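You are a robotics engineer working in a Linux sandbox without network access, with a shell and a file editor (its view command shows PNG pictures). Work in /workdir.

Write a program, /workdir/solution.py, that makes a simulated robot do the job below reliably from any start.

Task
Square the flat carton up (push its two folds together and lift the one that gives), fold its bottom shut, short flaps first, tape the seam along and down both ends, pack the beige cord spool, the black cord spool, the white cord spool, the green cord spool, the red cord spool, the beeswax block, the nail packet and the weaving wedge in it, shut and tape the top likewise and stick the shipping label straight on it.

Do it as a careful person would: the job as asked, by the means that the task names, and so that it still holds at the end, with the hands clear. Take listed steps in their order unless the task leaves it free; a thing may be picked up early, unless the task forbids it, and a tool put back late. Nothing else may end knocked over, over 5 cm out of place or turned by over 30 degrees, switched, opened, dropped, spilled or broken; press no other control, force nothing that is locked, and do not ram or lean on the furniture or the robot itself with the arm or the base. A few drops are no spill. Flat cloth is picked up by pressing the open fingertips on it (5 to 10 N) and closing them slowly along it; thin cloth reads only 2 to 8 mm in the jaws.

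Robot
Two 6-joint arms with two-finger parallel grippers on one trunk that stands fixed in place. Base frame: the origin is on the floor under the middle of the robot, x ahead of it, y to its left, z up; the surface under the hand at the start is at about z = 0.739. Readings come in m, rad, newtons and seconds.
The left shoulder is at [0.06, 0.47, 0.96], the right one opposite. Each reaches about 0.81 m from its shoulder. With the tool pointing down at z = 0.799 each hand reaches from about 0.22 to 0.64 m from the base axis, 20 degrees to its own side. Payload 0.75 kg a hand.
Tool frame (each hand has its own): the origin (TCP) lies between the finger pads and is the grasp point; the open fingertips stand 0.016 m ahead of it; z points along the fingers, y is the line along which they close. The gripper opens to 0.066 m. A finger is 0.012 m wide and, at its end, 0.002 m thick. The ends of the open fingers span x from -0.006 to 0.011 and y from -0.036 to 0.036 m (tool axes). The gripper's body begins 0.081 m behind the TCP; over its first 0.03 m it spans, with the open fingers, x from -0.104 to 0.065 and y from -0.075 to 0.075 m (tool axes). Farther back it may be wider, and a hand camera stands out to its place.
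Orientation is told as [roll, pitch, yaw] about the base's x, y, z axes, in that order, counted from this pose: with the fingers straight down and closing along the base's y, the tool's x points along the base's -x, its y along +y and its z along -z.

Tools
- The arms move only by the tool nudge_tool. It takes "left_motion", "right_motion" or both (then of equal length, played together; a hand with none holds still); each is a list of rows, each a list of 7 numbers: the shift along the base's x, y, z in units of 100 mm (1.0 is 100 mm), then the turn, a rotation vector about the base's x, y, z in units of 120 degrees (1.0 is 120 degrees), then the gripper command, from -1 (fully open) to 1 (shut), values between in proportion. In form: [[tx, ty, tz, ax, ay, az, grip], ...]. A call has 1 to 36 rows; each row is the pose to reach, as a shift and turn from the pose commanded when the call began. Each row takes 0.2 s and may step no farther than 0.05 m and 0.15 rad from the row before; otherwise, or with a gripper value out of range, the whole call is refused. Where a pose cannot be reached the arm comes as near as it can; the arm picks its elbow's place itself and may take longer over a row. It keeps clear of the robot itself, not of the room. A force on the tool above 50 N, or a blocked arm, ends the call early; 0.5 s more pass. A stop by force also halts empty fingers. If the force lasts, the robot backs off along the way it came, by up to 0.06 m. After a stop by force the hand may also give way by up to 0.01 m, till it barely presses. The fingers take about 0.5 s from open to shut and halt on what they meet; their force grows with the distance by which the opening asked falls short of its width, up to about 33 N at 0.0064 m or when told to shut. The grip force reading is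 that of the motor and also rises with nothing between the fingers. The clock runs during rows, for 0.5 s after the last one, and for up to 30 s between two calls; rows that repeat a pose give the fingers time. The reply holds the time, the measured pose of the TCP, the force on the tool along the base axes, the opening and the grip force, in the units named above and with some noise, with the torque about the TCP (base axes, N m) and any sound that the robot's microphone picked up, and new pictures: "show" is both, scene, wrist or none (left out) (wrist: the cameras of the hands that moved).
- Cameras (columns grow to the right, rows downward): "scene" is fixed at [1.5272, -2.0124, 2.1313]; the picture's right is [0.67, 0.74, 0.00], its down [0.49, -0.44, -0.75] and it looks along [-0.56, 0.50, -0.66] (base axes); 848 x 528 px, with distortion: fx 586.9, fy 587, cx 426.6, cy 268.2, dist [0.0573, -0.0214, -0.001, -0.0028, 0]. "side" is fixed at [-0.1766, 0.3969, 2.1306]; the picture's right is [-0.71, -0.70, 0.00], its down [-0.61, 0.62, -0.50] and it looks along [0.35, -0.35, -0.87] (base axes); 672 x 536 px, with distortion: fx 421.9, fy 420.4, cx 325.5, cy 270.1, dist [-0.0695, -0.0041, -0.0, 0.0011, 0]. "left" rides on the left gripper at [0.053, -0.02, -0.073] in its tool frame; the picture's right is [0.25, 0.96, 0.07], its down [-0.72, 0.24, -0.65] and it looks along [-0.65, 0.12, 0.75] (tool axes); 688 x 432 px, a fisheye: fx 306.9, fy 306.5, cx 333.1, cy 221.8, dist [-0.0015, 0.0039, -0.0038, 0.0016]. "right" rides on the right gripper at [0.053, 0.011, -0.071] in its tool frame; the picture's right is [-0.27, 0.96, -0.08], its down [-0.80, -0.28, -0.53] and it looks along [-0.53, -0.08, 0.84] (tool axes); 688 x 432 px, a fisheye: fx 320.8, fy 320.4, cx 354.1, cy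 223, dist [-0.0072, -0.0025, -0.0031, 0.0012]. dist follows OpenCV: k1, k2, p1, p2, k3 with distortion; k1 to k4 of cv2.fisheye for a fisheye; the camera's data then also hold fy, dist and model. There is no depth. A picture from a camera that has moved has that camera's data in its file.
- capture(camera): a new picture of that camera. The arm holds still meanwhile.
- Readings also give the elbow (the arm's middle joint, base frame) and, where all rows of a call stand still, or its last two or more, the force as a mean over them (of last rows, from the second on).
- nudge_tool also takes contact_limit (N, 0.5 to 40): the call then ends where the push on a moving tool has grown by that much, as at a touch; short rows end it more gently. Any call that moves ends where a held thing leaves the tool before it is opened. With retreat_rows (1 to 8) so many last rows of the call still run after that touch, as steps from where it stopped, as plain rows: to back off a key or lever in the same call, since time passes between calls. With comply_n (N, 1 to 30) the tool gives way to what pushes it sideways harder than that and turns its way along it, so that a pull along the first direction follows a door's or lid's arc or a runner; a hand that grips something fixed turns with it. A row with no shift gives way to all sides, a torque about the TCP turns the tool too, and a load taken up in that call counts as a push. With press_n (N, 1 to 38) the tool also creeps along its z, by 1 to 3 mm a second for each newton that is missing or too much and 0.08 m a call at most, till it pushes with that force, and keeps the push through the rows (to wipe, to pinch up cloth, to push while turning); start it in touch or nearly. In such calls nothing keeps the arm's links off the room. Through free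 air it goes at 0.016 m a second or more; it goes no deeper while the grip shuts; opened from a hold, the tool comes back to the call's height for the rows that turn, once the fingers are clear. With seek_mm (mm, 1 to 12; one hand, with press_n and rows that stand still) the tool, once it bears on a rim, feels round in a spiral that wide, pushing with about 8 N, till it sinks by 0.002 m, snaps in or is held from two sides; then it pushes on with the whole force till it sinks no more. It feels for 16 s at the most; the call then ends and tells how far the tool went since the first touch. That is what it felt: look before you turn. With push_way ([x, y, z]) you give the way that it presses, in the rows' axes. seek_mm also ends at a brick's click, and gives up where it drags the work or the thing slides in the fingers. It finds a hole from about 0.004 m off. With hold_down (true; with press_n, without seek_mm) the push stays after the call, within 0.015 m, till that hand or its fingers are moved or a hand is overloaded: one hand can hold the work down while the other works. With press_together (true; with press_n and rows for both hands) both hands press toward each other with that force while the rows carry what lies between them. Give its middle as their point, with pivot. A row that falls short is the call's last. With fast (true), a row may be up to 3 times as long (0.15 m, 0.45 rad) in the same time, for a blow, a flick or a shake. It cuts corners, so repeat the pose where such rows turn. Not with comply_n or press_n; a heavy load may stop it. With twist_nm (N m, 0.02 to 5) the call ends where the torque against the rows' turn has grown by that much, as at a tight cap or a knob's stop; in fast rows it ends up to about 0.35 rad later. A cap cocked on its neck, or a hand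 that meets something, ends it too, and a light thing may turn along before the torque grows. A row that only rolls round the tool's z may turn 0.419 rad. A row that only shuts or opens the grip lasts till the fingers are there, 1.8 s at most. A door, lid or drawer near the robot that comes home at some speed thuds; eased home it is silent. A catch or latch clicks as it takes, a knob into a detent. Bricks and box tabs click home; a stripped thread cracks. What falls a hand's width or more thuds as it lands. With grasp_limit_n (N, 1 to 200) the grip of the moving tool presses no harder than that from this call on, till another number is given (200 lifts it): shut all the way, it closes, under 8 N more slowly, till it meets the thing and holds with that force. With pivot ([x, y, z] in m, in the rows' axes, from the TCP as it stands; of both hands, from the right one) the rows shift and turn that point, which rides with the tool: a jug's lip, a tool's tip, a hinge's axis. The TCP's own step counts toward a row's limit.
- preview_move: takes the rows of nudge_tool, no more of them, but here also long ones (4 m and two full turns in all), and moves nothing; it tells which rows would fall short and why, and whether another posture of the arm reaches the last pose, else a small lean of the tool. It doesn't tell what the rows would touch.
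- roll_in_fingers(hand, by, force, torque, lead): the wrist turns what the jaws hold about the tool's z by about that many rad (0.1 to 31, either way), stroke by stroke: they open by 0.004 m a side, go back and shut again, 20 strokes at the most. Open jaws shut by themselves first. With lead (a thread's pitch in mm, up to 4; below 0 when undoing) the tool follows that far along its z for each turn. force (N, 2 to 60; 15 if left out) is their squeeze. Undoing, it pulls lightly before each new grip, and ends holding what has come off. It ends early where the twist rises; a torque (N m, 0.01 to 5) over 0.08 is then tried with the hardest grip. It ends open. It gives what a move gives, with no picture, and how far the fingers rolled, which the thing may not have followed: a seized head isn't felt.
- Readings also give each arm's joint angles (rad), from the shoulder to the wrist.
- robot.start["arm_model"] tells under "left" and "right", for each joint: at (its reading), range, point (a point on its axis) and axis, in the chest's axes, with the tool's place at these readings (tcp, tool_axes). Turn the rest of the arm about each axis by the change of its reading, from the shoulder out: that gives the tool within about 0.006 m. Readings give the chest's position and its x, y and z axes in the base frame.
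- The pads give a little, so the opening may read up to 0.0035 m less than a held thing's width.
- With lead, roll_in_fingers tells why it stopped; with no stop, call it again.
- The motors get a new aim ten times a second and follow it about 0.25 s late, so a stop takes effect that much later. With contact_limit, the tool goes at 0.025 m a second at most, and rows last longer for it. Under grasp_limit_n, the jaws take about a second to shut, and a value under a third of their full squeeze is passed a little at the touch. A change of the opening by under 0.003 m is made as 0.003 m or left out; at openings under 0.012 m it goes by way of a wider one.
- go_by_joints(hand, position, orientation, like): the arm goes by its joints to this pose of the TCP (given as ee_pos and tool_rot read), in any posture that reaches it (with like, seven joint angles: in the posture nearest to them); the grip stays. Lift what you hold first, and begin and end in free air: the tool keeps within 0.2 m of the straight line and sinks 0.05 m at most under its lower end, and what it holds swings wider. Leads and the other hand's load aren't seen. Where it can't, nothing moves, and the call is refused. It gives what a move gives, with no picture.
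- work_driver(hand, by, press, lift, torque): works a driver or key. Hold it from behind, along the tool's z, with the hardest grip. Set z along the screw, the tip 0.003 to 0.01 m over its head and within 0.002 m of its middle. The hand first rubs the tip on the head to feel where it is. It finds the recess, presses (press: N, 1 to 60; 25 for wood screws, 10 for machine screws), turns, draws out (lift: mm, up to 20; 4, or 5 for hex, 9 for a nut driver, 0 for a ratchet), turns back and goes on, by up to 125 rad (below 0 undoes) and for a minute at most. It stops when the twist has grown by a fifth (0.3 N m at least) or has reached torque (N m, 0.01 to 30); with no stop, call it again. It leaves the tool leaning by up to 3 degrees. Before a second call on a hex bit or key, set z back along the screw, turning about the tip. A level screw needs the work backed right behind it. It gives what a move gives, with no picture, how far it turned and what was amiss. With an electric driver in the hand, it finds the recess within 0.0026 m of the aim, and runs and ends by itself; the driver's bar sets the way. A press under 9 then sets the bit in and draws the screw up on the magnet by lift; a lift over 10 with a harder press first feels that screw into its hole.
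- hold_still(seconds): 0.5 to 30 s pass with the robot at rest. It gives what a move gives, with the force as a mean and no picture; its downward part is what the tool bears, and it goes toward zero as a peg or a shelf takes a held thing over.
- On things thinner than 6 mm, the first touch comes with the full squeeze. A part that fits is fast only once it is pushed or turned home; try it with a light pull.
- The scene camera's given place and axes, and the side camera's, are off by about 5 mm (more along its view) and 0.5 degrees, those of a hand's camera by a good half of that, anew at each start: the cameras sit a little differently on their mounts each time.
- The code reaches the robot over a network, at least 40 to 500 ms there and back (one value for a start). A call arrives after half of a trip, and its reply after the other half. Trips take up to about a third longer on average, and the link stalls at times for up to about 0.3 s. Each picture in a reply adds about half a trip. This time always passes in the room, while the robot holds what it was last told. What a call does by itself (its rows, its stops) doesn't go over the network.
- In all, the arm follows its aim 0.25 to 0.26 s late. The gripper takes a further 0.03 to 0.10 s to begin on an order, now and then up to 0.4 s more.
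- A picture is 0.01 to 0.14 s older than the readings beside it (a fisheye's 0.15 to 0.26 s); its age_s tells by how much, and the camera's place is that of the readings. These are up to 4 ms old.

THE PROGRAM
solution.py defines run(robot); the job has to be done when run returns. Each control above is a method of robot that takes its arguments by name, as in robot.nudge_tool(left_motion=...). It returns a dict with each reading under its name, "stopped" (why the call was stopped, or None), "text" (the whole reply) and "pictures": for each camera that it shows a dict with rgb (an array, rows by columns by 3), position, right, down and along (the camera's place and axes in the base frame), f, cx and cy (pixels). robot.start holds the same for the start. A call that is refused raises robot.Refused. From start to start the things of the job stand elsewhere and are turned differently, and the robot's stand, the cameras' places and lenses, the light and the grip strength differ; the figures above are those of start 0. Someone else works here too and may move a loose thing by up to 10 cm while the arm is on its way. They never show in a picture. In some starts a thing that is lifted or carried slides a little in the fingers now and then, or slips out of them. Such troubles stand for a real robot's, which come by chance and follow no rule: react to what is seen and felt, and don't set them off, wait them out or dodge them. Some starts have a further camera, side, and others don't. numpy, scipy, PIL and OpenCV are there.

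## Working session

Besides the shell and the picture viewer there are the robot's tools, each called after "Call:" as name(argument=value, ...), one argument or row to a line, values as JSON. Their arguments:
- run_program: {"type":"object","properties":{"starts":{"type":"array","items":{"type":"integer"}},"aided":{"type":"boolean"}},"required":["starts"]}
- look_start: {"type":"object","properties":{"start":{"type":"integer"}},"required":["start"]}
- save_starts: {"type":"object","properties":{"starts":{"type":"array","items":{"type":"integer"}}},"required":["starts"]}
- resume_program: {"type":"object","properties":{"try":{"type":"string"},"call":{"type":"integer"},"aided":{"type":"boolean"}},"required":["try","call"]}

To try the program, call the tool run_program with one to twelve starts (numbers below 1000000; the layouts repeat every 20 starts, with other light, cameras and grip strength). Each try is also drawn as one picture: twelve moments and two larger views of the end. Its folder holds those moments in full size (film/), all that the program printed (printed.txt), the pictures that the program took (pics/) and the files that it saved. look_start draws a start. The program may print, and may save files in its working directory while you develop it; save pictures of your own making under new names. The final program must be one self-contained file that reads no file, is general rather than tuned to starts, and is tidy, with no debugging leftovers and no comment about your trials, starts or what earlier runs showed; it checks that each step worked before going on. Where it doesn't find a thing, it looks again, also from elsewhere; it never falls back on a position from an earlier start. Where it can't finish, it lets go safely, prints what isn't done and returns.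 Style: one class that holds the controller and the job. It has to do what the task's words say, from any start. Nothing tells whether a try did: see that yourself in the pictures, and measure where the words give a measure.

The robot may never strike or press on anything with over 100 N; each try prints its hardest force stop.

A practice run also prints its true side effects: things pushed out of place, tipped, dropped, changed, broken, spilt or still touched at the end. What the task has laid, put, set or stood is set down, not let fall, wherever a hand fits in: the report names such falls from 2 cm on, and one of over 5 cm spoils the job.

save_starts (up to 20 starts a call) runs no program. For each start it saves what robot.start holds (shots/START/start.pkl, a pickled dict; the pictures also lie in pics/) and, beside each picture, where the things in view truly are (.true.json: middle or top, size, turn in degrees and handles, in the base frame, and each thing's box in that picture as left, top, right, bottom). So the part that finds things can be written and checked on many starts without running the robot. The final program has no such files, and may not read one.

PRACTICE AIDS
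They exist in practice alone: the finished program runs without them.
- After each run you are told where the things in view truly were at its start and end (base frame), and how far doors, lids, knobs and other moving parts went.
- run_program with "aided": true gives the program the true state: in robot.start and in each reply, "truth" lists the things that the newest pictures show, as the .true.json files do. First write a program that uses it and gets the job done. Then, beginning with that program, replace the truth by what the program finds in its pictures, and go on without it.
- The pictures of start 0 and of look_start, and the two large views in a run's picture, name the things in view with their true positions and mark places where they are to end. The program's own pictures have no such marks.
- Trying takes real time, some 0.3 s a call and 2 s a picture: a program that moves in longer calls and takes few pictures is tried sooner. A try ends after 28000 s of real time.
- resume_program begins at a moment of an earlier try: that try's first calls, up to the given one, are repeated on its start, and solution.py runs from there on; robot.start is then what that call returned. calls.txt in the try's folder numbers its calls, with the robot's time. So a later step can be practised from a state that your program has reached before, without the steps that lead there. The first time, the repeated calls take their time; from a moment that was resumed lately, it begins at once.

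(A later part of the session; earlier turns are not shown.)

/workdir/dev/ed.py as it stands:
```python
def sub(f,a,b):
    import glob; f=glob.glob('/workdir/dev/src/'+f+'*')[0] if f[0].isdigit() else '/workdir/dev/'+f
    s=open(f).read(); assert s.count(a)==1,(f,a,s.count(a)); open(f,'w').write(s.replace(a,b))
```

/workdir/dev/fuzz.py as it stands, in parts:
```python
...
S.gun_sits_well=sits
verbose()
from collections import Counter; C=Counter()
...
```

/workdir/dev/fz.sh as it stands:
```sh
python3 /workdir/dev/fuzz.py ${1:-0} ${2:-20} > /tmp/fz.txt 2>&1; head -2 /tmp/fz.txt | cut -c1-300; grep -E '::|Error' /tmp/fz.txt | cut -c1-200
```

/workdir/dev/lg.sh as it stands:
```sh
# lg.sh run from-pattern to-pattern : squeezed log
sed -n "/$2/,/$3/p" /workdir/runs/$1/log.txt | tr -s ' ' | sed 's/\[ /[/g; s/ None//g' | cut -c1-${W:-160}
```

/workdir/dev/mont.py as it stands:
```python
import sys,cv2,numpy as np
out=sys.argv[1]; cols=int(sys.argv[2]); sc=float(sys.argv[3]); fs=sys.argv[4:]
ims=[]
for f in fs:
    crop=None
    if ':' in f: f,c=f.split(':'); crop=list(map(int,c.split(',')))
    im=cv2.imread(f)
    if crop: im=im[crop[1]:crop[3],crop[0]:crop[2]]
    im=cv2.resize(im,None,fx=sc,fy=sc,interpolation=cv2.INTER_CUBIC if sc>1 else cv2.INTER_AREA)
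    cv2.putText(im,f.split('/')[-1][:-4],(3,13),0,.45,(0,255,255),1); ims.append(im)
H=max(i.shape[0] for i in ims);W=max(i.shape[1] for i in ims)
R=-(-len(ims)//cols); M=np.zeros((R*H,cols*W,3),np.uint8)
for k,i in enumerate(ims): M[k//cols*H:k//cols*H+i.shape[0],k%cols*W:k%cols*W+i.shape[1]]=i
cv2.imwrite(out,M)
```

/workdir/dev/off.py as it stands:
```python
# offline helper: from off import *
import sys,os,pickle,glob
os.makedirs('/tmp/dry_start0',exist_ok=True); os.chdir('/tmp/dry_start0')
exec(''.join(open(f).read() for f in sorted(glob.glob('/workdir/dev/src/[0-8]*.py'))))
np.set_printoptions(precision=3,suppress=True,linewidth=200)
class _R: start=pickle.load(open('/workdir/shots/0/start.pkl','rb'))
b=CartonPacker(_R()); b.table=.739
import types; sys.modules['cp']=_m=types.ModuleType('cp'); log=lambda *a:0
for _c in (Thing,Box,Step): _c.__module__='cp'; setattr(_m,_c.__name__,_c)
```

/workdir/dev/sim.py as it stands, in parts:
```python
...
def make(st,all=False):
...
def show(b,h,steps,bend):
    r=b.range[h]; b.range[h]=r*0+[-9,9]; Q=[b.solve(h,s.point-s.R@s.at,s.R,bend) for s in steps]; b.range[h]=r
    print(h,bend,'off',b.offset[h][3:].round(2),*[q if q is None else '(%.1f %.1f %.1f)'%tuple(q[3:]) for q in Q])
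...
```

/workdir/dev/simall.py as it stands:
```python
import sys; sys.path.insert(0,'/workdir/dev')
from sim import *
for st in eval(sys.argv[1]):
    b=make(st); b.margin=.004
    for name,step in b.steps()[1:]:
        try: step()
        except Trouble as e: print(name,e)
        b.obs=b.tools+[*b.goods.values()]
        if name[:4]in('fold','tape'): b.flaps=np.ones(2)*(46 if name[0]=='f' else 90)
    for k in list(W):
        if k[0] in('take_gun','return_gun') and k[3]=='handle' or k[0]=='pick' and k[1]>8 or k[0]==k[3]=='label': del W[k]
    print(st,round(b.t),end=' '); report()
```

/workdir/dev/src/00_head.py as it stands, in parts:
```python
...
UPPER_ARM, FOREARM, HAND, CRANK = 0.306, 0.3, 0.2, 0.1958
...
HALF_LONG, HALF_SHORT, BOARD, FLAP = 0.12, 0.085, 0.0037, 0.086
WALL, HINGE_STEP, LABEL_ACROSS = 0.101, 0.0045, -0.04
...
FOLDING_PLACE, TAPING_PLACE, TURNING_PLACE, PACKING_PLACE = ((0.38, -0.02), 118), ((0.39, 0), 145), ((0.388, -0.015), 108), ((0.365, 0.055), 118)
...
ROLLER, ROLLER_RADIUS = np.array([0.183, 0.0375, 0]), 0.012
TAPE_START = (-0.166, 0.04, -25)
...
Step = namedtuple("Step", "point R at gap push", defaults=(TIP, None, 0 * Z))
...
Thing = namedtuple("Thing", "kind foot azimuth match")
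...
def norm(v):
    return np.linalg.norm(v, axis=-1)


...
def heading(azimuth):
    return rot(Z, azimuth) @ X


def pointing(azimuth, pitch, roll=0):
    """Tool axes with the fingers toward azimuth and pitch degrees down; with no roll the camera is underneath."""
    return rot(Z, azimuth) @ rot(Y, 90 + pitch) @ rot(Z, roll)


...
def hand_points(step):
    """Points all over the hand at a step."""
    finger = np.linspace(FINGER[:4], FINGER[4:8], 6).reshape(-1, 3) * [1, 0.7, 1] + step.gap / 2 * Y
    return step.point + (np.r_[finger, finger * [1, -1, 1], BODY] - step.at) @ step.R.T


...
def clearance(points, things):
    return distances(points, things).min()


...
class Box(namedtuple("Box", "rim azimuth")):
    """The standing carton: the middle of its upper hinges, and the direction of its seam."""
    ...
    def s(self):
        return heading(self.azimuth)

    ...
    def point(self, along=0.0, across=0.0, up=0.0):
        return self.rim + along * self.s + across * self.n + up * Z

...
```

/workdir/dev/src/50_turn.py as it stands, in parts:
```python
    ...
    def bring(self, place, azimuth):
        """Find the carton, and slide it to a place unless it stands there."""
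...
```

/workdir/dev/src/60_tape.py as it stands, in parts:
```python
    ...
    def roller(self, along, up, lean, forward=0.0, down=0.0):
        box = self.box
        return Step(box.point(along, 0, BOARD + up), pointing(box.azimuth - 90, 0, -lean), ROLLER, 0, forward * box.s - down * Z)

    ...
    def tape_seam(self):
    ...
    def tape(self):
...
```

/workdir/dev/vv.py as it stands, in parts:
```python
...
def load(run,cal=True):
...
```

```bash
cd /workdir && cat > /tmp/t1.py <<'E'
import sys; sys.path.insert(0,'/workdir/dev')
from off import *
O=pickle.load(open('/workdir/dev/obs2.pkl','rb'))
roll=np.array([[0.075,-0.029,z]+0.056*heading(a) for a in range(0,360,10) for z in(-.024,0,.024)])
def pts(step): 
    step=step._replace(gap=.022); return step.point+(roll-step.at)@step.R.T, hand_points(step)
for place,az in (((.39,0),145),((.39,.025),149),((.39,.025),145),((.38,.02),145),((.385,.03),147),((.39,.04),145),((.375,.01),145),((.38,.03),143)):
    out=[]
    for rim in (WALL+BOARD,WALL+FLAP):
        b.box=Box(np.array([*place,b.table+rim]),az)
        first=[b.roller(-.156,-.036,-40),b.roller(-.136,-.04,-40),b.roller(*TAPE_START),b.roller(-.16,0,-32)]
        last=[b.roller(.136,-.042,62),b.roller(.146,.018,62),b.roller(.16,-.03,45),b.roller(.146,-.011,62)]
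        c=sorted((round(1000*min(clearance(np.r_[pts(s)],[Thing(*t)._replace(foot=np.r_[t[1][:2],b.table]) for t in O[st][1] if t[0] in('feeder','label')]) for s in first)),st) for st in O)[:3]
        P=np.concatenate([np.r_[pts(s)] for s in last]); plat=np.maximum(P[:,0]-.2,P[:,2]-.833).min()
        W=[s.point-s.R@s.at-HAND*s.R[:,2]-b.shoulder['right'] for s in first+last+[b.roller(x,.012,16) for x in(-.1,0,.11)]]
        out.append((c if rim<.15 else '',round(plat*1000),round(max(norm(w[:2]) for w in W),3),round(max(norm(w) for w in W),3)))
    print(place,az,*out)
E
python3 /tmp/t1.py
```

```text
(0.39, 0) 145 ([(-16, 2), (-16, 9), (-16, 29)], 16, np.float64(0.482), np.float64(0.483)) ('', 98, np.float64(0.482), np.float64(0.493))
(0.39, 0.025) 149 ([(7, 2), (7, 9), (7, 29)], 16, np.float64(0.514), np.float64(0.515)) ('', 98, np.float64(0.514), np.float64(0.524))
(0.39, 0.025) 145 ([(-2, 9), (-2, 29), (-1, 2)], 16, np.float64(0.498), np.float64(0.498)) ('', 98, np.float64(0.498), np.float64(0.509))
(0.38, 0.02) 145 ([(-6, 2), (-6, 9), (-6, 29)], 16, np.float64(0.493), np.float64(0.494)) ('', 98, np.float64(0.493), np.float64(0.505))
(0.385, 0.03) 147 ([(7, 2), (7, 9), (7, 15)], 16, np.float64(0.499), np.float64(0.5)) ('', 98, np.float64(0.499), np.float64(0.51))
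(0.39, 0.04) 145 ([(7, 2), (7, 9), (7, 15)], 16, np.float64(0.513), np.float64(0.513)) ('', 98, np.float64(0.513), np.float64(0.524))
(0.375, 0.01) 145 ([(-10, 2), (-10, 9), (-10, 15)], 16, np.float64(0.484), np.float64(0.484)) ('', 98, np.float64(0.484), np.float64(0.495))
(0.38, 0.03) 143 ([(-4, 9), (-4, 29), (-3, 2)], 16, np.float64(0.516), np.float64(0.516)) ('', 98, np.float64(0.516), np.float64(0.527))
```

```bash
cd /workdir && sed -i 's/^for place,az in .*/for place,az in (((.385,.035),147),((.385,.04),147),((.38,.035),148),((.385,.045),147)):/; s/,b.roller(\*TAPE_START),b.roller(-.16,0,-32)//' /tmp/t1.py && python3 /tmp/t1.py; python3 - <<'E'
import sys; sys.path.insert(0,'/workdir/dev')
from ed import sub
sub('00','((0.39, 0), 145)','((0.385, 0.04), 147)')
E
sh dev/fz.sh 0 30; python3 dev/simall.py '[0,2,6]'
```

```text
(0.385, 0.035) 147 ([(9, 2), (9, 9), (9, 29)], 16, np.float64(0.5), np.float64(0.501)) ('', 98, np.float64(0.5), np.float64(0.507))
(0.385, 0.04) 147 ([(14, 2), (14, 9), (14, 29)], 16, np.float64(0.502), np.float64(0.503)) ('', 98, np.float64(0.502), np.float64(0.512))
(0.38, 0.035) 148 ([(14, 2), (14, 9), (14, 15)], 16, np.float64(0.502), np.float64(0.503)) ('', 98, np.float64(0.502), np.float64(0.505))
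(0.385, 0.045) 147 ([(16, 9), (16, 29), (17, 2)], 16, np.float64(0.506), np.float64(0.506)) ('', 98, np.float64(0.506), np.float64(0.517))

0 1372 take_gun 21 r roll 1 st 0 | return_gun 3 r roll 2 st 0 | fold_long_flaps 30 l HAND 2 st  | take_label 21 r label -11 st 0 | take_label 22 r label -11 st 0 | take_label 23 r label -1 st 0 | 
2 1369 take_gun 21 r roll -1 st 2 | return_gun 3 r roll 0 st 2 | fold_long_flaps 30 l HAND 2 st  | take_label 21 r label -11 st 2 | take_label 22 r label -11 st 2 | take_label 23 r label -1 st 2 | 
6 1360 stand_up 13 r label -1 st 6 | turn_over 11 r feeder 1 st 6 | turn_over 15 r feeder 3 st 6 | fold_long_flaps 30 l HAND 2 st  | take_label 21 r label -11 st 6 | take_label 22 r label -11 st 6 | take_label 23 r label -1 st 6 | 
```

```bash
cd /workdir && sed -i 's/^for place,az in .*/for place,az in (((.38,.045),150),((.38,.04),149),((.375,.04),150)):/' /tmp/t1.py && python3 /tmp/t1.py; python3 - <<'E'
import sys; sys.path.insert(0,'/workdir/dev')
from ed import sub
sub('00','((0.385, 0.04), 147)','((0.38, 0.04), 149)')
E
sh dev/fz.sh 0 60; python3 dev/simall.py '[0,6]'
```

```text
(0.38, 0.045) 150 ([(28, 9), (28, 29), (29, 2)], 16, np.float64(0.518), np.float64(0.519)) ('', 98, np.float64(0.518), np.float64(0.521))
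(0.38, 0.04) 149 ([(21, 2), (21, 9), (21, 15)], 16, np.float64(0.51), np.float64(0.511)) ('', 98, np.float64(0.51), np.float64(0.513))
(0.375, 0.04) 150 ([(25, 9), (25, 29), (26, 2)], 16, np.float64(0.512), np.float64(0.513)) ('', 98, np.float64(0.512), np.float64(0.514))
right 1 off [-0.04  0.    0.03] (-1.8 0.7 1.2) (-1.8 0.7 1.1) (-1.5 0.7 0.8) (-1.4 0.5 1.0) (2.6 0.5 -2.6) (1.8 0.7 -1.4)
47 [-1.8  0.7  1.2] 
1 tape the bot lift_gun 1083 the right wrist cannot follow th :: self.move(right=steps + [self.roller(*TAPE_START)], speed=0.1)
0 1373 take_gun 21 r roll 1 st 0 | return_gun 3 r roll 2 st 0 | fold_long_flaps 30 l HAND 2 st  | take_label 21 r label -11 st 0 | take_label 22 r label -11 st 0 | take_label 23 r label -1 st 0 | 
6 1361 stand_up 13 r label -1 st 6 | turn_over 11 r feeder 1 st 6 | turn_over 15 r feeder 3 st 6 | fold_long_flaps 30 l HAND 2 st  | take_label 21 r label -11 st 6 | take_label 22 r label -11 st 6 | take_label 23 r label -1 st 6 | 
```

```bash
cd /workdir && cat > /tmp/t2.py <<'E'
import sys; sys.path.insert(0,'/workdir/dev')
from sim import *
b=make(0)
for place,az in (((.39,0),145),((.385,.04),147),((.38,.04),149),((.39,.05),145),((.395,.045),148)):
  for rim in (WALL+BOARD,WALL+FLAP):
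    b.box=Box(np.array([*place,b.table+rim]),az); print(place,az,rim)
    S_=[b.roller(*p) for p in (TAPE_START,(-.136,-.035,-40),(-.098,.012,14),(-.05,.012,14),(.03,.012,16),(.113,.012,20),(.146,.018,62),(.136,-.042,62),(.16,.06,25))]+[Step(b.box.point(0, -0.03, 0.07), pointing(b.box.azimuth - 90, -15), ROLLER)]
    show(b,'right',S_,-1)
E
python3 /tmp/t2.py; python3 -c "
import pickle,numpy as np; print(np.array(pickle.load(open('/workdir/shots/0/start.pkl','rb'))['arm_model']['right']['range']))"
```

```text
(0.39, 0) 145 0.1047
right -1 off [0. 0. 0.] (-1.0 -0.8 1.2) (-0.8 -1.0 1.3) (-0.4 -0.7 0.1) (-0.2 -0.7 -0.1) (0.2 -0.7 -0.4) (0.6 -0.7 -0.8) (0.9 -0.9 -1.8) (0.8 -1.0 -1.6) (0.9 -0.7 -1.2) (-0.1 -1.1 0.1)
(0.39, 0) 145 0.187
right -1 off [0. 0. 0.] (-1.2 -0.7 1.5) (-0.9 -0.8 1.4) (-0.6 -0.5 0.3) (-0.3 -0.4 0.0) (0.3 -0.4 -0.5) (0.8 -0.5 -1.1) (1.1 -0.8 -2.0) (0.9 -0.8 -1.8) (1.2 -0.5 -1.6) (-0.2 -0.8 0.2)
(0.385, 0.04) 147 0.1047
right -1 off [0. 0. 0.] (-1.0 -0.7 1.3) (-0.8 -0.9 1.3) (-0.4 -0.6 0.0) (-0.2 -0.6 -0.1) (0.2 -0.6 -0.4) (0.6 -0.7 -0.8) (0.9 -0.8 -1.8) (0.8 -0.9 -1.7) (0.9 -0.6 -1.3) (-0.1 -1.0 0.1)
(0.385, 0.04) 147 0.187
right -1 off [0. 0. 0.] (-1.2 -0.6 1.6) (-0.9 -0.8 1.5) (-0.5 -0.4 0.2) (-0.2 -0.4 -0.0) (0.3 -0.4 -0.6) (0.8 -0.5 -1.1) (1.1 -0.7 -2.1) (1.0 -0.8 -1.9) (1.3 -0.5 -1.7) (-0.1 -0.7 0.1)
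(0.38, 0.04) 149 0.1047
right -1 off [0. 0. 0.] (-1.0 -0.8 1.3) (-0.9 -0.9 1.3) (-0.4 -0.6 0.1) (-0.2 -0.6 -0.1) (0.1 -0.6 -0.4) (0.5 -0.7 -0.8) (0.9 -0.8 -1.8) (0.8 -0.9 -1.6) (0.9 -0.6 -1.2) (-0.2 -1.0 0.1)
(0.38, 0.04) 149 0.187
right -1 off [0. 0. 0.] (-1.3 -0.7 1.6) (-1.0 -0.8 1.5) (-0.6 -0.4 0.3) (-0.3 -0.4 0.1) (0.2 -0.4 -0.5) (0.7 -0.5 -1.0) (1.1 -0.7 -2.0) (0.9 -0.8 -1.8) (1.2 -0.5 -1.6) (-0.2 -0.8 0.2)
(0.39, 0.05) 145 0.1047
right -1 off [0. 0. 0.] (-0.9 -0.7 1.2) (-0.8 -0.9 1.2) (-0.3 -0.6 -0.0) (-0.1 -0.6 -0.2) (0.3 -0.6 -0.5) (0.7 -0.7 -0.9) (1.0 -0.8 -1.9) (0.9 -0.9 -1.8) (1.0 -0.6 -1.3) (-0.0 -1.0 0.0)
(0.39, 0.05) 145 0.187
right -1 off [0. 0. 0.] (-1.2 -0.6 1.5) (-0.9 -0.7 1.4) (-0.4 -0.4 0.1) (-0.1 -0.4 -0.2) (0.5 -0.4 -0.7) (0.9 -0.5 -1.2) (1.2 -0.7 -2.2) (1.0 -0.8 -2.0) (1.3 -0.5 -1.8) (-0.0 -0.7 0.0)
(0.395, 0.045) 148 0.1047
right -1 off [0. 0. 0.] (-1.0 -0.7 1.3) (-0.9 -0.9 1.4) (-0.4 -0.6 0.1) (-0.2 -0.6 -0.1) (0.1 -0.6 -0.4) (0.5 -0.6 -0.8) (0.9 -0.8 -1.8) (0.8 -0.9 -1.7) (0.9 -0.6 -1.2) (-0.2 -1.0 0.1)
(0.395, 0.045) 148 0.187
right -1 off [0. 0. 0.] (-1.3 -0.6 1.7) (-1.0 -0.8 1.5) (-0.6 -0.4 0.3) (-0.4 -0.4 0.1) (0.2 -0.4 -0.5) (0.8 -0.4 -1.1) (1.1 -0.7 -2.1) (0.9 -0.8 -1.8) (1.2 -0.5 -1.6) (-0.2 -0.7 0.2)
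[[-3.05433  3.05433]
 [-1.81514  1.22173]
 [ 0.       0.     ]
 [ 0.03491  3.10669]
 [-3.05433  3.05433]
 [-1.8326   2.19911]
 [-3.05433  3.05433]]
```

```bash
cd /workdir && sed 's/^verbose()/_m=S.move\ndef mv(b,**k):\n    _m(b,**k)\n    if "right" in k and b.has_gun: print(sys._getframe(1).f_code.co_name[:5],b.aim["right"][3:].round(1),end=" ")\nS.move=mv/' dev/fuzz.py > /tmp/fz2.py && python3 /tmp/fz2.py 47 48 | cut -c1-900
```

```text
take_ [-2.1 -1.2 -1. ] take_ [-1.4 -1.4  1. ] tape_ [-1.4 -0.7  1.7] roll [-1.5 -0.9  2. ] roll [-1.4 -0.9  1.9] roll [-1.4 -0.9  1.9] roll [-1.5 -0.8  2. ] roll [-1.5 -0.8  2. ] roll [-1.5 -0.3  1.2] roll [-1.4 -0.3  1.1] roll [-1.1 -0.2  0.8] roll [-2.7  0.1  2.4] roll [-1.8  0.3  1.5] roll [-1.9  0.8  1. ] roll [-1.9  0.8  1. ] roll [-1.9  0.8  1. ] roll [-2.   0.8  1.1] roll [-2.   0.8  1.1] roll [-1.9  0.7  1.2] roll [-1.8  0.7  1.2] 47 [-1.8  0.7  1.2] shove [-2.  -0.9  1.3] shove [-0.7 -0.1  0.6] shove [ 0.1  0.7 -0.2] both [ 1.5  1.4 -2.5] both [ 1.6  1.4 -2.5] both [ 1.5  1.4 -2.5] both [ 1.4  1.5 -2.1] shove [-0.3 -0.5  0.1] shove [-0.5 -0.4  0.3] shove [ 0.3  0.4 -0.5] shove [-0.2 -0.4  0.1] shove [-0.8 -0.5  0.4] shove [-2.6 -0.5  2.3] fold_ [ 0.6  1.3 -0.3] fold_ [ 0.6  1.2 -0.2] fold_ [ 0.7  1.1 -0.3] fold_ [ 0.6  1.5 -0.2] fold_ [-0.7 -0.7  0.4] fold_ [-0.9 -0.5  0.6] fold
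1 tape the bot mv 16 the right wrist cannot follow th :: SIDE = {"left": 1, "right": -1}
```

```bash
cd /workdir && python3 - <<'E'
import sys; sys.path.insert(0,'/workdir/dev')
from ed import sub
sub('00','''FOLDING_PLACE, TAPING_PLACE, TURNING_PLACE, PACKING_PLACE = ((0.38, -0.02), 118), ((0.38, 0.04), 149), ((0.388, -0.015), 108), ((0.365, 0.055), 118)
''','''FOLDING_PLACE, TURNING_PLACE, PACKING_PLACE = ((0.38, -0.02), 118), ((0.388, -0.015), 108), ((0.365, 0.055), 118)
TAPING_PLACES = {"bottom": ((0.39, 0), 145), "top": ((0.38, 0.04), 149)}
''')
sub('60','''    def tape_seam(self):
        self.bring(*TAPING_PLACE)''','''    def tape_seam(self, side):
        self.bring(*TAPING_PLACES[side])''')
sub('60','''    def tape(self):
        if not self.taped:
            self.tape_seam()''','''    def tape(self, side):
        if not self.taped:
            self.tape_seam(side)''')
sub('80','("tape the bottom", self.tape)','("tape the bottom", partial(self.tape, "bottom"))')
sub('80','("tape the top", self.tape)','("tape the top", partial(self.tape, "top"))')
E
sh dev/fz.sh 0 80; sh dev/lg.sh 079_start30 "STEP 3" "STEP 4" | grep -E "aim|WHOLE|SOUNDS|tape|TROUBLE|gun" | cut -c1-130 | head -70
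```

```text
== STEP 3 tape the bottom #173 t438 pic38
gun at [0.395 -0.401 9.63 ] 0.96
gun [-1. 0. 7.] [-1. 0. -0.] 0.61
#215 aim [-166 0 40] miss [3 1 0] true [-169 17 40] piv,tw [-1 -1] tilt 2 0 
#216 (-40,) aim [-156 0 -36] miss [-1 1 1] true [-162 10 -36] piv,tw [-1 -1] tilt 1 0 
#217 (-40, 3) aim [-136 0 -35] miss [3 0 -7] true [-137 11 -43] piv,tw [-2 -1] tilt 0 1 
#218 (-40, 5) aim [-132 0 -35] miss [0 1 -7] true [-137 10 -45] piv,tw [-2 -1] tilt 0 1 
#219 (-40, 3) aim [-132 0 -1] miss [1 1 -7] true [-137 12 -10] piv,tw [-2 -1] tilt 0 1 
#220 (-40, 5) aim [-131 0 -1] miss [0 2 -7] true [-139 12 -12] piv,tw [-1 -2] tilt 0 1 
#221 (-40, 6.5) aim [-131 0 -1] miss [1 2 -7] true [-139 12 -13] piv,tw [-2 -2] tilt 0 2 
#222 (14,) aim [-98 0 28] miss [4 0 -4] true [-95 9 26] piv,tw [-2 -1] tilt 1 2 
#223 (14, 0, 7) aim [-98 0 12] miss [4 -1 -5] true [-95 8 10] piv,tw [-2 -1] tilt 2 3 
#224 (14, 2, 10) aim [-50 0 7] miss [1 0 0] true [-52 7 10] piv,tw [-1 -2] tilt 1 4 
#226 (16, 2, 10) aim [30 0 7] miss [5 0 1] true [33 3 9] piv,tw [0 -2] tilt 0 6 
#227 (20, 1, 10) aim [113 0 7] miss [-5 0 1] true [105 -3 9] piv,tw [0 -2] tilt 0 8 
#228 (62,) aim [146 0 -11] miss [0 1 -2] true [150 -3 -12] piv,tw [0 -2] tilt 1 8 
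#229 (62, -3) aim [136 0 -11] miss [-5 3 -7] true [136 -1 -18] piv,tw [0 -1] tilt 0 8 
#230 (62, -5) aim [131 0 -11] miss [-1 2 -10] true [135 -2 -22] piv,tw [0 -1] tilt 1 8 
#231 (62, -6.5) aim [131 0 -11] miss [-2 2 -9] true [135 -1 -23] piv,tw [0 0] tilt 1 9 
#232 (62, -3) aim [131 0 -42] miss [-2 1 -1] true [136 -3 -47] piv,tw [0 0] tilt 1 9 
#233 (62, -5) aim [129 0 -42] miss [0 0 -4] true [135 -4 -49] piv,tw [0 0] tilt 1 9 
#234 (62, -6.5) aim [129 0 -42] miss [-1 -1 -6] true [135 -3 -51] piv,tw [-1 0] tilt 1 10 
WHOLE True
#235 (53, -5) aim [129 0 -42] miss [-1 1 -8] true [136 -3 -54] piv,tw [0 1] tilt 0 0 
#236 (48, -5) aim [129 0 -42] miss [-2 0 -7] true [134 -2 -52] piv,tw [-1 0] tilt 0 0 
#237 (43, -5) aim [129 0 -42] miss [-2 -1 -8] true [136 -2 -53] piv,tw [-1 1] tilt 1 0 snap
#238 (45,) aim [160 0 -30] miss [5 0 -1] true [174 -2 -35] piv,tw [-1 1] tilt 1 0 snap
SOUNDS snap
gun [-1. 1. 5.] [-1. 0. 0.] 0.66
#245 aim [-166 0 40] miss [-3 0 0] true [-177 7 41] piv,tw [-1 0] tilt 0 0 snap
tape [69.0, 69.0, 68.0, 69.0, 69.0, 70.0, 70.0, 70.0, 70.0, 73.0, 72.0, 72.0, 80.0, 78.0, 55.0, 54.0]
```

```bash
cd /workdir && sh dev/lg.sh 079_start30 "STEP 14" "STEP 15" | grep -E "\((62|53|48|43)|WHOLE|^tape|TROUBLE|^gun \[" | cut -c1-110; sh dev/lg.sh 079_start29 "STEP 3" "STEP 4" | grep -E "\((62|53|48|43)|WHOLE|^tape|TROUBLE|^gun \[" | cut -c1-110; sh dev/lg.sh 077_start24 "STEP 3" "STEP 4" | grep -E "\((62|53|48|43)|WHOLE|^tape|TROUBLE|^gun \[" | cut -c1-110
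```

```text
gun [-0. 1. 7.] [-0. -1. 0.] 0.59
#622 (62,) aim [146 0 -11] miss [5 0 0] true [149 -4 -10] piv,tw [-2 -2] tilt 0 10 
#623 (62, -3) aim [136 0 -11] miss [2 0 -8] true [135 -5 -19] piv,tw [-2 -1] tilt 0 10 
#624 (62, -5) aim [137 0 -11] miss [-1 0 -9] true [136 -4 -21] piv,tw [-2 -1] tilt 0 10 
#625 (62, -6.5) aim [137 0 -11] miss [-2 0 -9] true [136 -2 -22] piv,tw [-3 0] tilt 0 10 
#626 (62, -8) aim [137 0 -11] miss [-6 1 -9] true [136 -2 -29] piv,tw [-2 2] tilt 0 11 
#627 (62, -3) aim [137 0 -42] miss [-6 4 2] true [136 0 -50] piv,tw [-2 2] tilt 1 11 
#628 (62, -5) aim [131 0 -42] miss [-1 0 -6] true [136 -4 -57] piv,tw [-2 2] tilt 0 11 
#629 (62, -6.5) aim [131 0 -42] miss [-3 0 -10] true [135 -4 -64] piv,tw [-2 3] tilt 0 12 snap
WHOLE False
#630 (53, -5) aim [131 0 -42] miss [-5 0 -10] true [135 -3 -63] piv,tw [-2 3] tilt 0 0 
#631 (48, -5) aim [131 0 -42] miss [-5 0 -8] true [136 -4 -61] piv,tw [-2 4] tilt 0 0 
#632 (43, -5) aim [131 0 -42] miss [-5 1 -8] true [138 -3 -60] piv,tw [-2 4] tilt 0 0 snap
gun [14. 1. 4.] [-1. -0. -0.] 0.69
TROUBLE #644 [('tape', 1123)] Trouble('the tape does not run along the seam and down both ends')
gun [-0. 0. 7.] [-1. 1. -0.] 0.58
#706 (62,) aim [146 0 -11] miss [4 0 0] true [154 2 -13] piv,tw [-2 -2] tilt 2 8 
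#707 (62, -3) aim [136 0 -11] miss [-3 1 -8] true [136 2 -21] piv,tw [-2 -2] tilt 1 8 
#708 (62, -5) aim [132 0 -11] miss [-2 0 -11] true [137 0 -27] piv,tw [-1 0] tilt 1 8 
#709 (62, -6.5) aim [132 0 -11] miss [-7 2 -10] true [137 0 -29] piv,tw [0 2] tilt 1 9 
#710 (62, -3) aim [132 0 -42] miss [-7 3 -1] true [136 2 -52] piv,tw [-1 2] tilt 2 9 
#711 (62, -5) aim [126 0 -42] miss [0 0 -8] true [135 -3 -58] piv,tw [-1 1] tilt 1 9 
#712 (62, -6.5) aim [126 0 -42] miss [-5 0 -9] true [136 -2 -64] piv,tw [0 3] tilt 1 10 snap
WHOLE False
#713 (53, -5) aim [126 0 -42] miss [-6 0 -9] true [136 0 -63] piv,tw [-1 3] tilt 1 0 
#714 (48, -5) aim [126 0 -42] miss [-7 1 -9] true [135 -1 -61] piv,tw [0 3] tilt 1 0 
#715 (43, -5) aim [126 0 -42] miss [-6 0 -7] true [137 -1 -60] piv,tw [0 3] tilt 1 0 snap
gun [10. 0. 3.] [0. 2. -0.] 0.68
TROUBLE #727 [('tape', 1123)] Trouble('the tape does not run along the seam and down both ends')
gun [6. 0. 6.] [-1. -1. -0.] 0.64
#788 (62,) aim [146 0 -11] miss [5 -2 -1] true [159 -6 -10] piv,tw [-2 -2] tilt 1 8 snap
#789 (62, -3) aim [136 0 -11] miss [-11 1 -7] true [136 -1 -16] piv,tw [-2 -2] tilt 0 8 snap
#790 (62, -5) aim [128 0 -11] miss [-4 1 -9] true [136 -1 -20] piv,tw [-2 -1] tilt 1 8 snap
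#791 (62, -6.5) aim [128 0 -11] miss [-5 1 -8] true [136 -1 -21] piv,tw [-2 -1] tilt 1 8 snap
#792 (62, -8) aim [128 0 -11] miss [-10 2 -9] true [136 -1 -29] piv,tw [-2 3] tilt 1 9 snap
#793 (62, -3) aim [128 0 -42] miss [-10 4 0] true [137 2 -52] piv,tw [-2 3] tilt 1 9 snap
#794 (62, -5) aim [120 0 -42] miss [-3 -2 -8] true [136 -2 -60] piv,tw [-3 3] tilt 1 9 snap
#795 (62, -6.5) aim [120 0 -42] miss [-3 -2 -9] true [135 -3 -59] piv,tw [-2 3] tilt 1 10 snapsnap
WHOLE False
#796 (53, -5) aim [120 0 -42] miss [-3 0 -9] true [135 -2 -60] piv,tw [-2 3] tilt 0 0 
#797 (48, -5) aim [120 0 -42] miss [-4 0 -9] true [136 -1 -58] piv,tw [-2 3] tilt 0 0 
#798 (43, -5) aim [120 0 -42] miss [-3 0 -8] true [136 -1 -56] piv,tw [-2 3] tilt 0 0 snap
gun [7. 0. 4.] [-0. -1. 0.] 0.69
TROUBLE #810 [('tape', 1123)] Trouble('the tape does not run along the seam and down both ends')
gun [1. 0. 6.] [-1. 0. -0.] 0.66
#889 (62,) aim [146 0 -11] miss [4 -1 -1] true [158 -6 -11] piv,tw [0 -2] tilt 0 10 
#890 (62, -3) aim [136 0 -11] miss [-8 0 -6] true [137 -7 -16] piv,tw [1 -2] tilt 0 10 
#891 (62, -5) aim [128 0 -11] miss [-2 0 -6] true [136 -7 -18] piv,tw [1 -1] tilt 0 10 
#892 (62, -6.5) aim [128 0 -11] miss [-3 0 -8] true [136 -7 -22] piv,tw [1 0] tilt 0 11 
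#893 (62, -3) aim [128 0 -42] miss [-3 3 -1] true [137 -3 -46] piv,tw [1 0] tilt 1 11 
#894 (62, -5) aim [125 0 -42] miss [0 1 -6] true [136 -5 -50] piv,tw [1 0] tilt 1 12 
WHOLE True
#895 (53, -5) aim [125 0 -42] miss [-1 -1 -8] true [137 -7 -54] piv,tw [1 1] tilt 0 0 
#896 (48, -5) aim [125 0 -42] miss [-2 -1 -9] true [137 -5 -54] piv,tw [0 1] tilt 0 0 
#897 (43, -5) aim [125 0 -42] miss [-1 0 -8] true [138 -4 -53] piv,tw [0 1] tilt 0 0 snap
gun [-0. 1. 5.] [-1. 1. 0.] 0.65
tape [68.0, 68.0, 69.0, 69.0, 70.0, 72.0, 70.0, 72.0, 72.0, 72.0, 73.0, 76.0, 62.0, 59.0, 51.0, 49.0]
gun [-2. 1. 1.] [-2. -4. -0.] 0.58
#252 (62,) aim [146 0 -11] miss [4 0 -1] true [150 6 -3] piv,tw [-4 -2] tilt 1 9 
#253 (62, -3) aim [136 0 -11] miss [0 1 -10] true [135 7 -14] piv,tw [-4 -2] tilt 1 9 
#254 (62, -5) aim [136 0 -11] miss [-1 1 -10] true [136 7 -15] piv,tw [-4 -1] tilt 1 9 
#255 (62, -6.5) aim [136 0 -11] miss [-1 1 -10] true [135 7 -15] piv,tw [-4 -1] tilt 1 10 
#256 (62, -3) aim [136 0 -42] miss [-2 1 -3] true [134 5 -39] piv,tw [-4 -1] tilt 1 10 
#257 (62, -5) aim [135 0 -42] miss [0 1 -5] true [136 7 -41] piv,tw [-4 -1] tilt 1 10 
#258 (62, -6.5) aim [135 0 -42] miss [0 1 -5] true [136 7 -41] piv,tw [-4 -1] tilt 1 11 
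WHOLE True
#259 (53, -5) aim [135 0 -42] miss [1 1 -10] true [136 7 -47] piv,tw [-4 0] tilt 1 1 
#260 (48, -5) aim [135 0 -42] miss [0 2 -9] true [136 9 -46] piv,tw [-4 -1] tilt 1 1 
#261 (43, -5) aim [135 0 -42] miss [1 1 -8] true [137 7 -45] piv,tw [-4 0] tilt 1 1 snap
gun [-1. 1. -0.] [-1. -4. 1.] 0.73
tape [84.0, 77.0, 78.0, 78.0, 78.0, 79.0, 79.0, 80.0, 81.0, 79.0, 81.0, 83.0, 96.0, 91.0, 78.0, 82.0]
gun [1. 2. -2.] [-1. -3. 1.] 0.69
#320 (62,) aim [146 0 -7] miss [6 0 -1] true [149 3 5] piv,tw [-3 -1] tilt 1 9 
#321 (62, -3) aim [136 0 -7] miss [1 1 -7] true [134 2 -3] piv,tw [-2 -1] tilt 1 9 
#322 (62, -5) aim [137 0 -7] miss [0 0 -6] true [136 2 -3] piv,tw [-3 0] tilt 1 10 
#323 (62, -3) aim [137 0 -38] miss [0 0 0] true [135 2 -27] piv,tw [-3 -1] tilt 1 10 
#324 (62, -5) aim [137 0 -38] miss [0 0 -1] true [136 2 -30] piv,tw [-3 0] tilt 1 10 
#325 (62, -6.5) aim [137 0 -38] miss [-1 1 -2] true [136 2 -30] piv,tw [-2 0] tilt 2 11 
WHOLE True
#326 (53, -5) aim [137 0 -40] miss [-1 1 -7] true [135 2 -37] piv,tw [-2 0] tilt 1 0 
#327 (48, -5) aim [137 0 -40] miss [0 1 -6] true [134 1 -37] piv,tw [-2 0] tilt 1 0 
#328 (43, -5) aim [137 0 -40] miss [1 0 -7] true [134 2 -37] piv,tw [-3 0] tilt 1 0 snap
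gun [1. 1. -2.] [-0. -3. 2.] 0.77
tape [82.0, 87.0, 88.0, 90.0, 92.0, 92.0, 96.0, 94.0, 93.0, 91.0, 90.0, 88.0, 87.0, 86.0, 73.0, 70.0]
```

```bash
cd /workdir && cat dev/tc.py dev/pm.py; grep -E "^==|TROUBLE" runs/079_start30/log.txt | tail -7 | cut -c1-100; grep -n capture runs/079_start30/calls.txt | awk '{print NR-1, $1}' | sed -n '105,150p' | tr '\n' ' '; for r in 079_start29 077_start24; do grep "(16, 2, 10)" runs/$r/log.txt | cut -c1-100; done
```

```text
# unwrapped tape views at every wall check of the runs given
import sys; sys.path.insert(0,'/workdir/dev')
from vv import *
import re,warnings; warnings.simplefilter('ignore'); I=[]
for run in sys.argv[1:]:
  for run in sorted(glob.glob('/workdir/runs/'+run)):
    run=run.split('/')[-1]; L=pickle.load(open(f'/workdir/runs/{run}/log.pkl','rb'))[0]; S=pickle.load(open(f'/workdir/runs/{run}/state.pkl','rb')); C=S[max(S)]
    b.offset,b.mount,b.table=C['offset'],C['mount'],C['table']; b.shoulder=C['shoulder']
    def V(i):
        c,o,r=L[i]; b.reading=o; b.robot.hold_still=lambda seconds:o; b.robot.capture=lambda camera:r; return b.view(c)
    for p,(c,o,r) in enumerate(L):
        if c!='right' or abs(np.array(o['right_joint angles'])[JOINTS]+b.offset[c]-WALL_LOOK).max()>.06: continue
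        box=[s['box'] for s in S.values() if s['reading']['time']==o['time']][0]; vs=[V(i) for i in range(p-5,p+1)]; rows=[]
        print(np.nanmedian(sample(vs[5].colour,b.project(vs[5],np.array([[box.point(-.1237,c+d,-.025) for d in(-.01,0,.01)] for c in(-.055,0)]))),1).round().astype(int).tolist(),end=' '); b.box=box; import off; off.log=lambda t,c:print(run[9:],*[('%d'%x if x==x else '-') for x in c],end=' '); print(b.shows_tape(vs))
        for e,v in((1,[vs[4]]),(0,vs[:4]),(-1,[vs[5]])):
            Q=[(e*.1237,-u) for u in np.arange(0,.07,.002)[::-e]] if e else [(a,BOARD) for a in np.arange(.12,-.12,-.002)]
            P=np.array([[box.point(a,c,u) for c in np.arange(-.08,.081,.002)] for a,u in Q]); rows.append(np.nanmedian([sample(x.colour,b.project(x,P)) for x in v],0))
        im=np.nan_to_num(np.vstack(rows)).astype('u1')[...,::-1].copy(); cv2.putText(im,run.split('start')[1]+'bt'[int(box.rim[2]<.88)],(0,60),0,.35,(255,255,255),1); im[:,-1]=0; I.append(im)
tile(I,min(len(I),14))
# pm.py cols scale run:idx,idx ...  montage of captured pictures
import sys,cv2,glob,numpy as np
I=[]; n=int(sys.argv[1]); sc=float(sys.argv[2])
for a in sys.argv[3:]:
    r,k=a.split(':')
    for d in sorted(glob.glob('/workdir/runs/'+r)):
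        for i in eval('np.r_[%s]'%k.replace('-',':')):
            im=cv2.resize(cv2.imread(glob.glob(d+'/c%02d_*'%i)[0]),(int(688*sc),int(432*sc)),interpolation=cv2.INTER_AREA); cv2.putText(im,'%s:%d'%(d.split('start')[1],i),(3,13),0,.45,(0,255,255),1); I.append(im)
while len(I)%n: I.append(I[0]*0)
cv2.imwrite('/tmp/m.png',np.vstack([np.hstack(I[i:i+n]) for i in range(0,len(I),n)]))
== STEP 13 fold the top #464 t1085 pic84
TROUBLE #507 [('fold', 817), ('fold_short_flaps', 851)] Trouble('the short flaps are not held down')
== STEP 14 tape the top #566 t1354 pic104
TROUBLE #644 [('tape', 1123)] Trouble('the tape does not run along the seam and down both ends')
TROUBLE #727 [('tape', 1123)] Trouble('the tape does not run along the seam and down both ends')
TROUBLE #810 [('tape', 1123)] Trouble('the tape does not run along the seam and down both ends')
== STEP 15 stick the label on #947 t2253 pic166
104 574:574 105 577:577 106 580:580 107 583:583 108 588:588 109 591:591 110 594:594 111 599:599 112 606:606 113 608:608 114 638:638 115 640:640 116 659:659 117 662:662 118 665:665 119 668:668 120 673:673 121 676:676 122 679:679 123 684:684 124 691:691 125 693:693 126 721:721 127 723:723 128 742:742 129 745:745 130 748:748 131 751:751 132 756:756 133 759:759 134 762:762 135 767:767 136 774:774 137 776:776 138 804:804 139 806:806 140 825:825 141 828:828 142 831:831 143 834:834 144 842:842 145 845:845 146 848:848 147 851:851 148 856:856 149 859:859 #250 (16, 2, 10) aim [30  0  5] miss [ 2  1 -1] true [25  6  9] piv,tw [-4 -2] tilt 0 7 
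#318 (16, 2, 10) aim [30  0  4] miss [-3  0 -1] true [18  3 10] piv,tw [-2 -1] tilt 0 7 
```

```bash
cd /workdir && python3 dev/pm.py 2 1 '079_start30:116-120'
```

```text
(no output)
```

View /tmp/m.png

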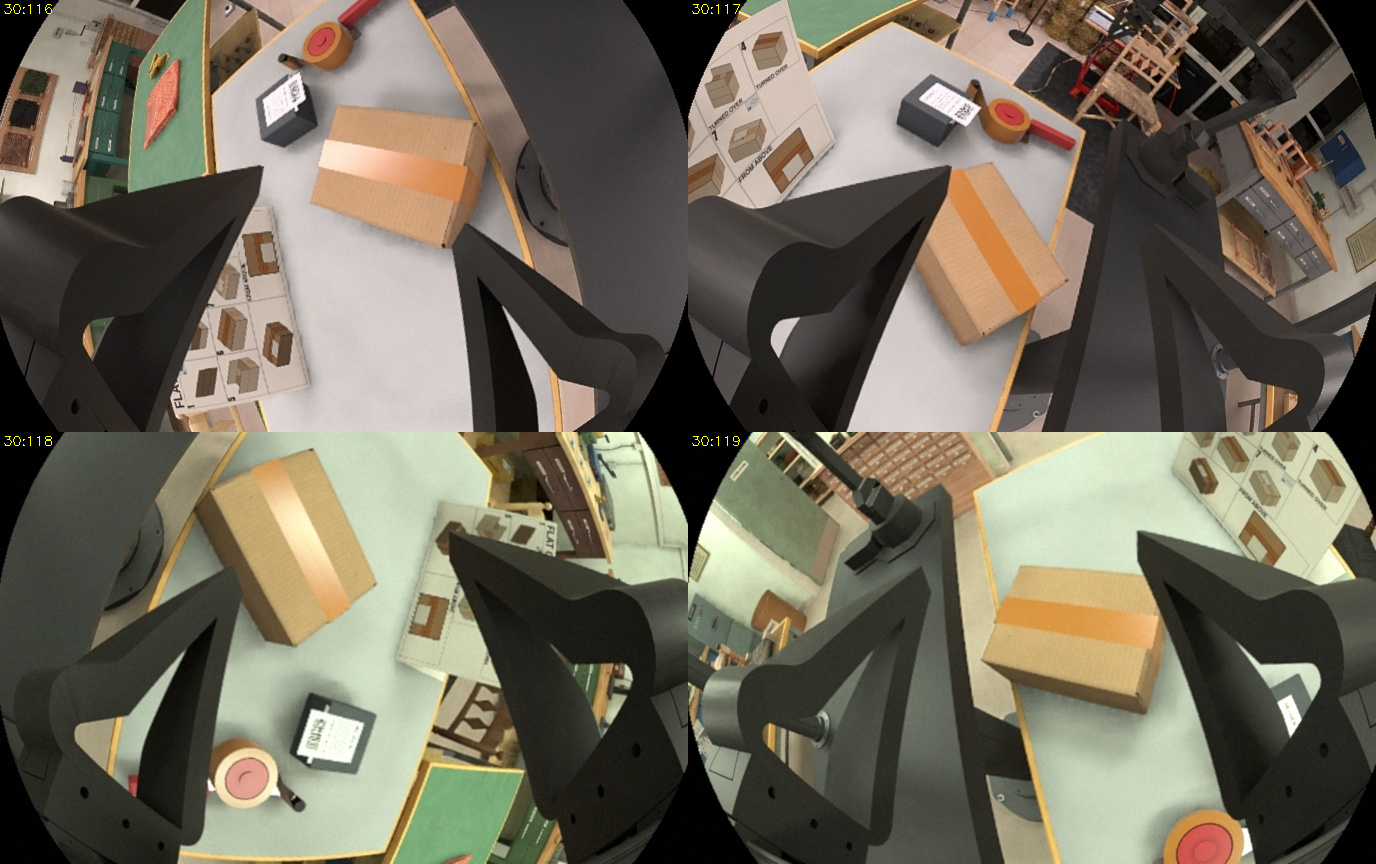

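```bash
cd /workdir && python3 dev/mont.py /tmp/m.png 2 3 runs/079_start30/c116_left.jpg:400,110,520,260 runs/079_start30/c119_right.jpg:410,130,530,280
```

```text
(no output)
```

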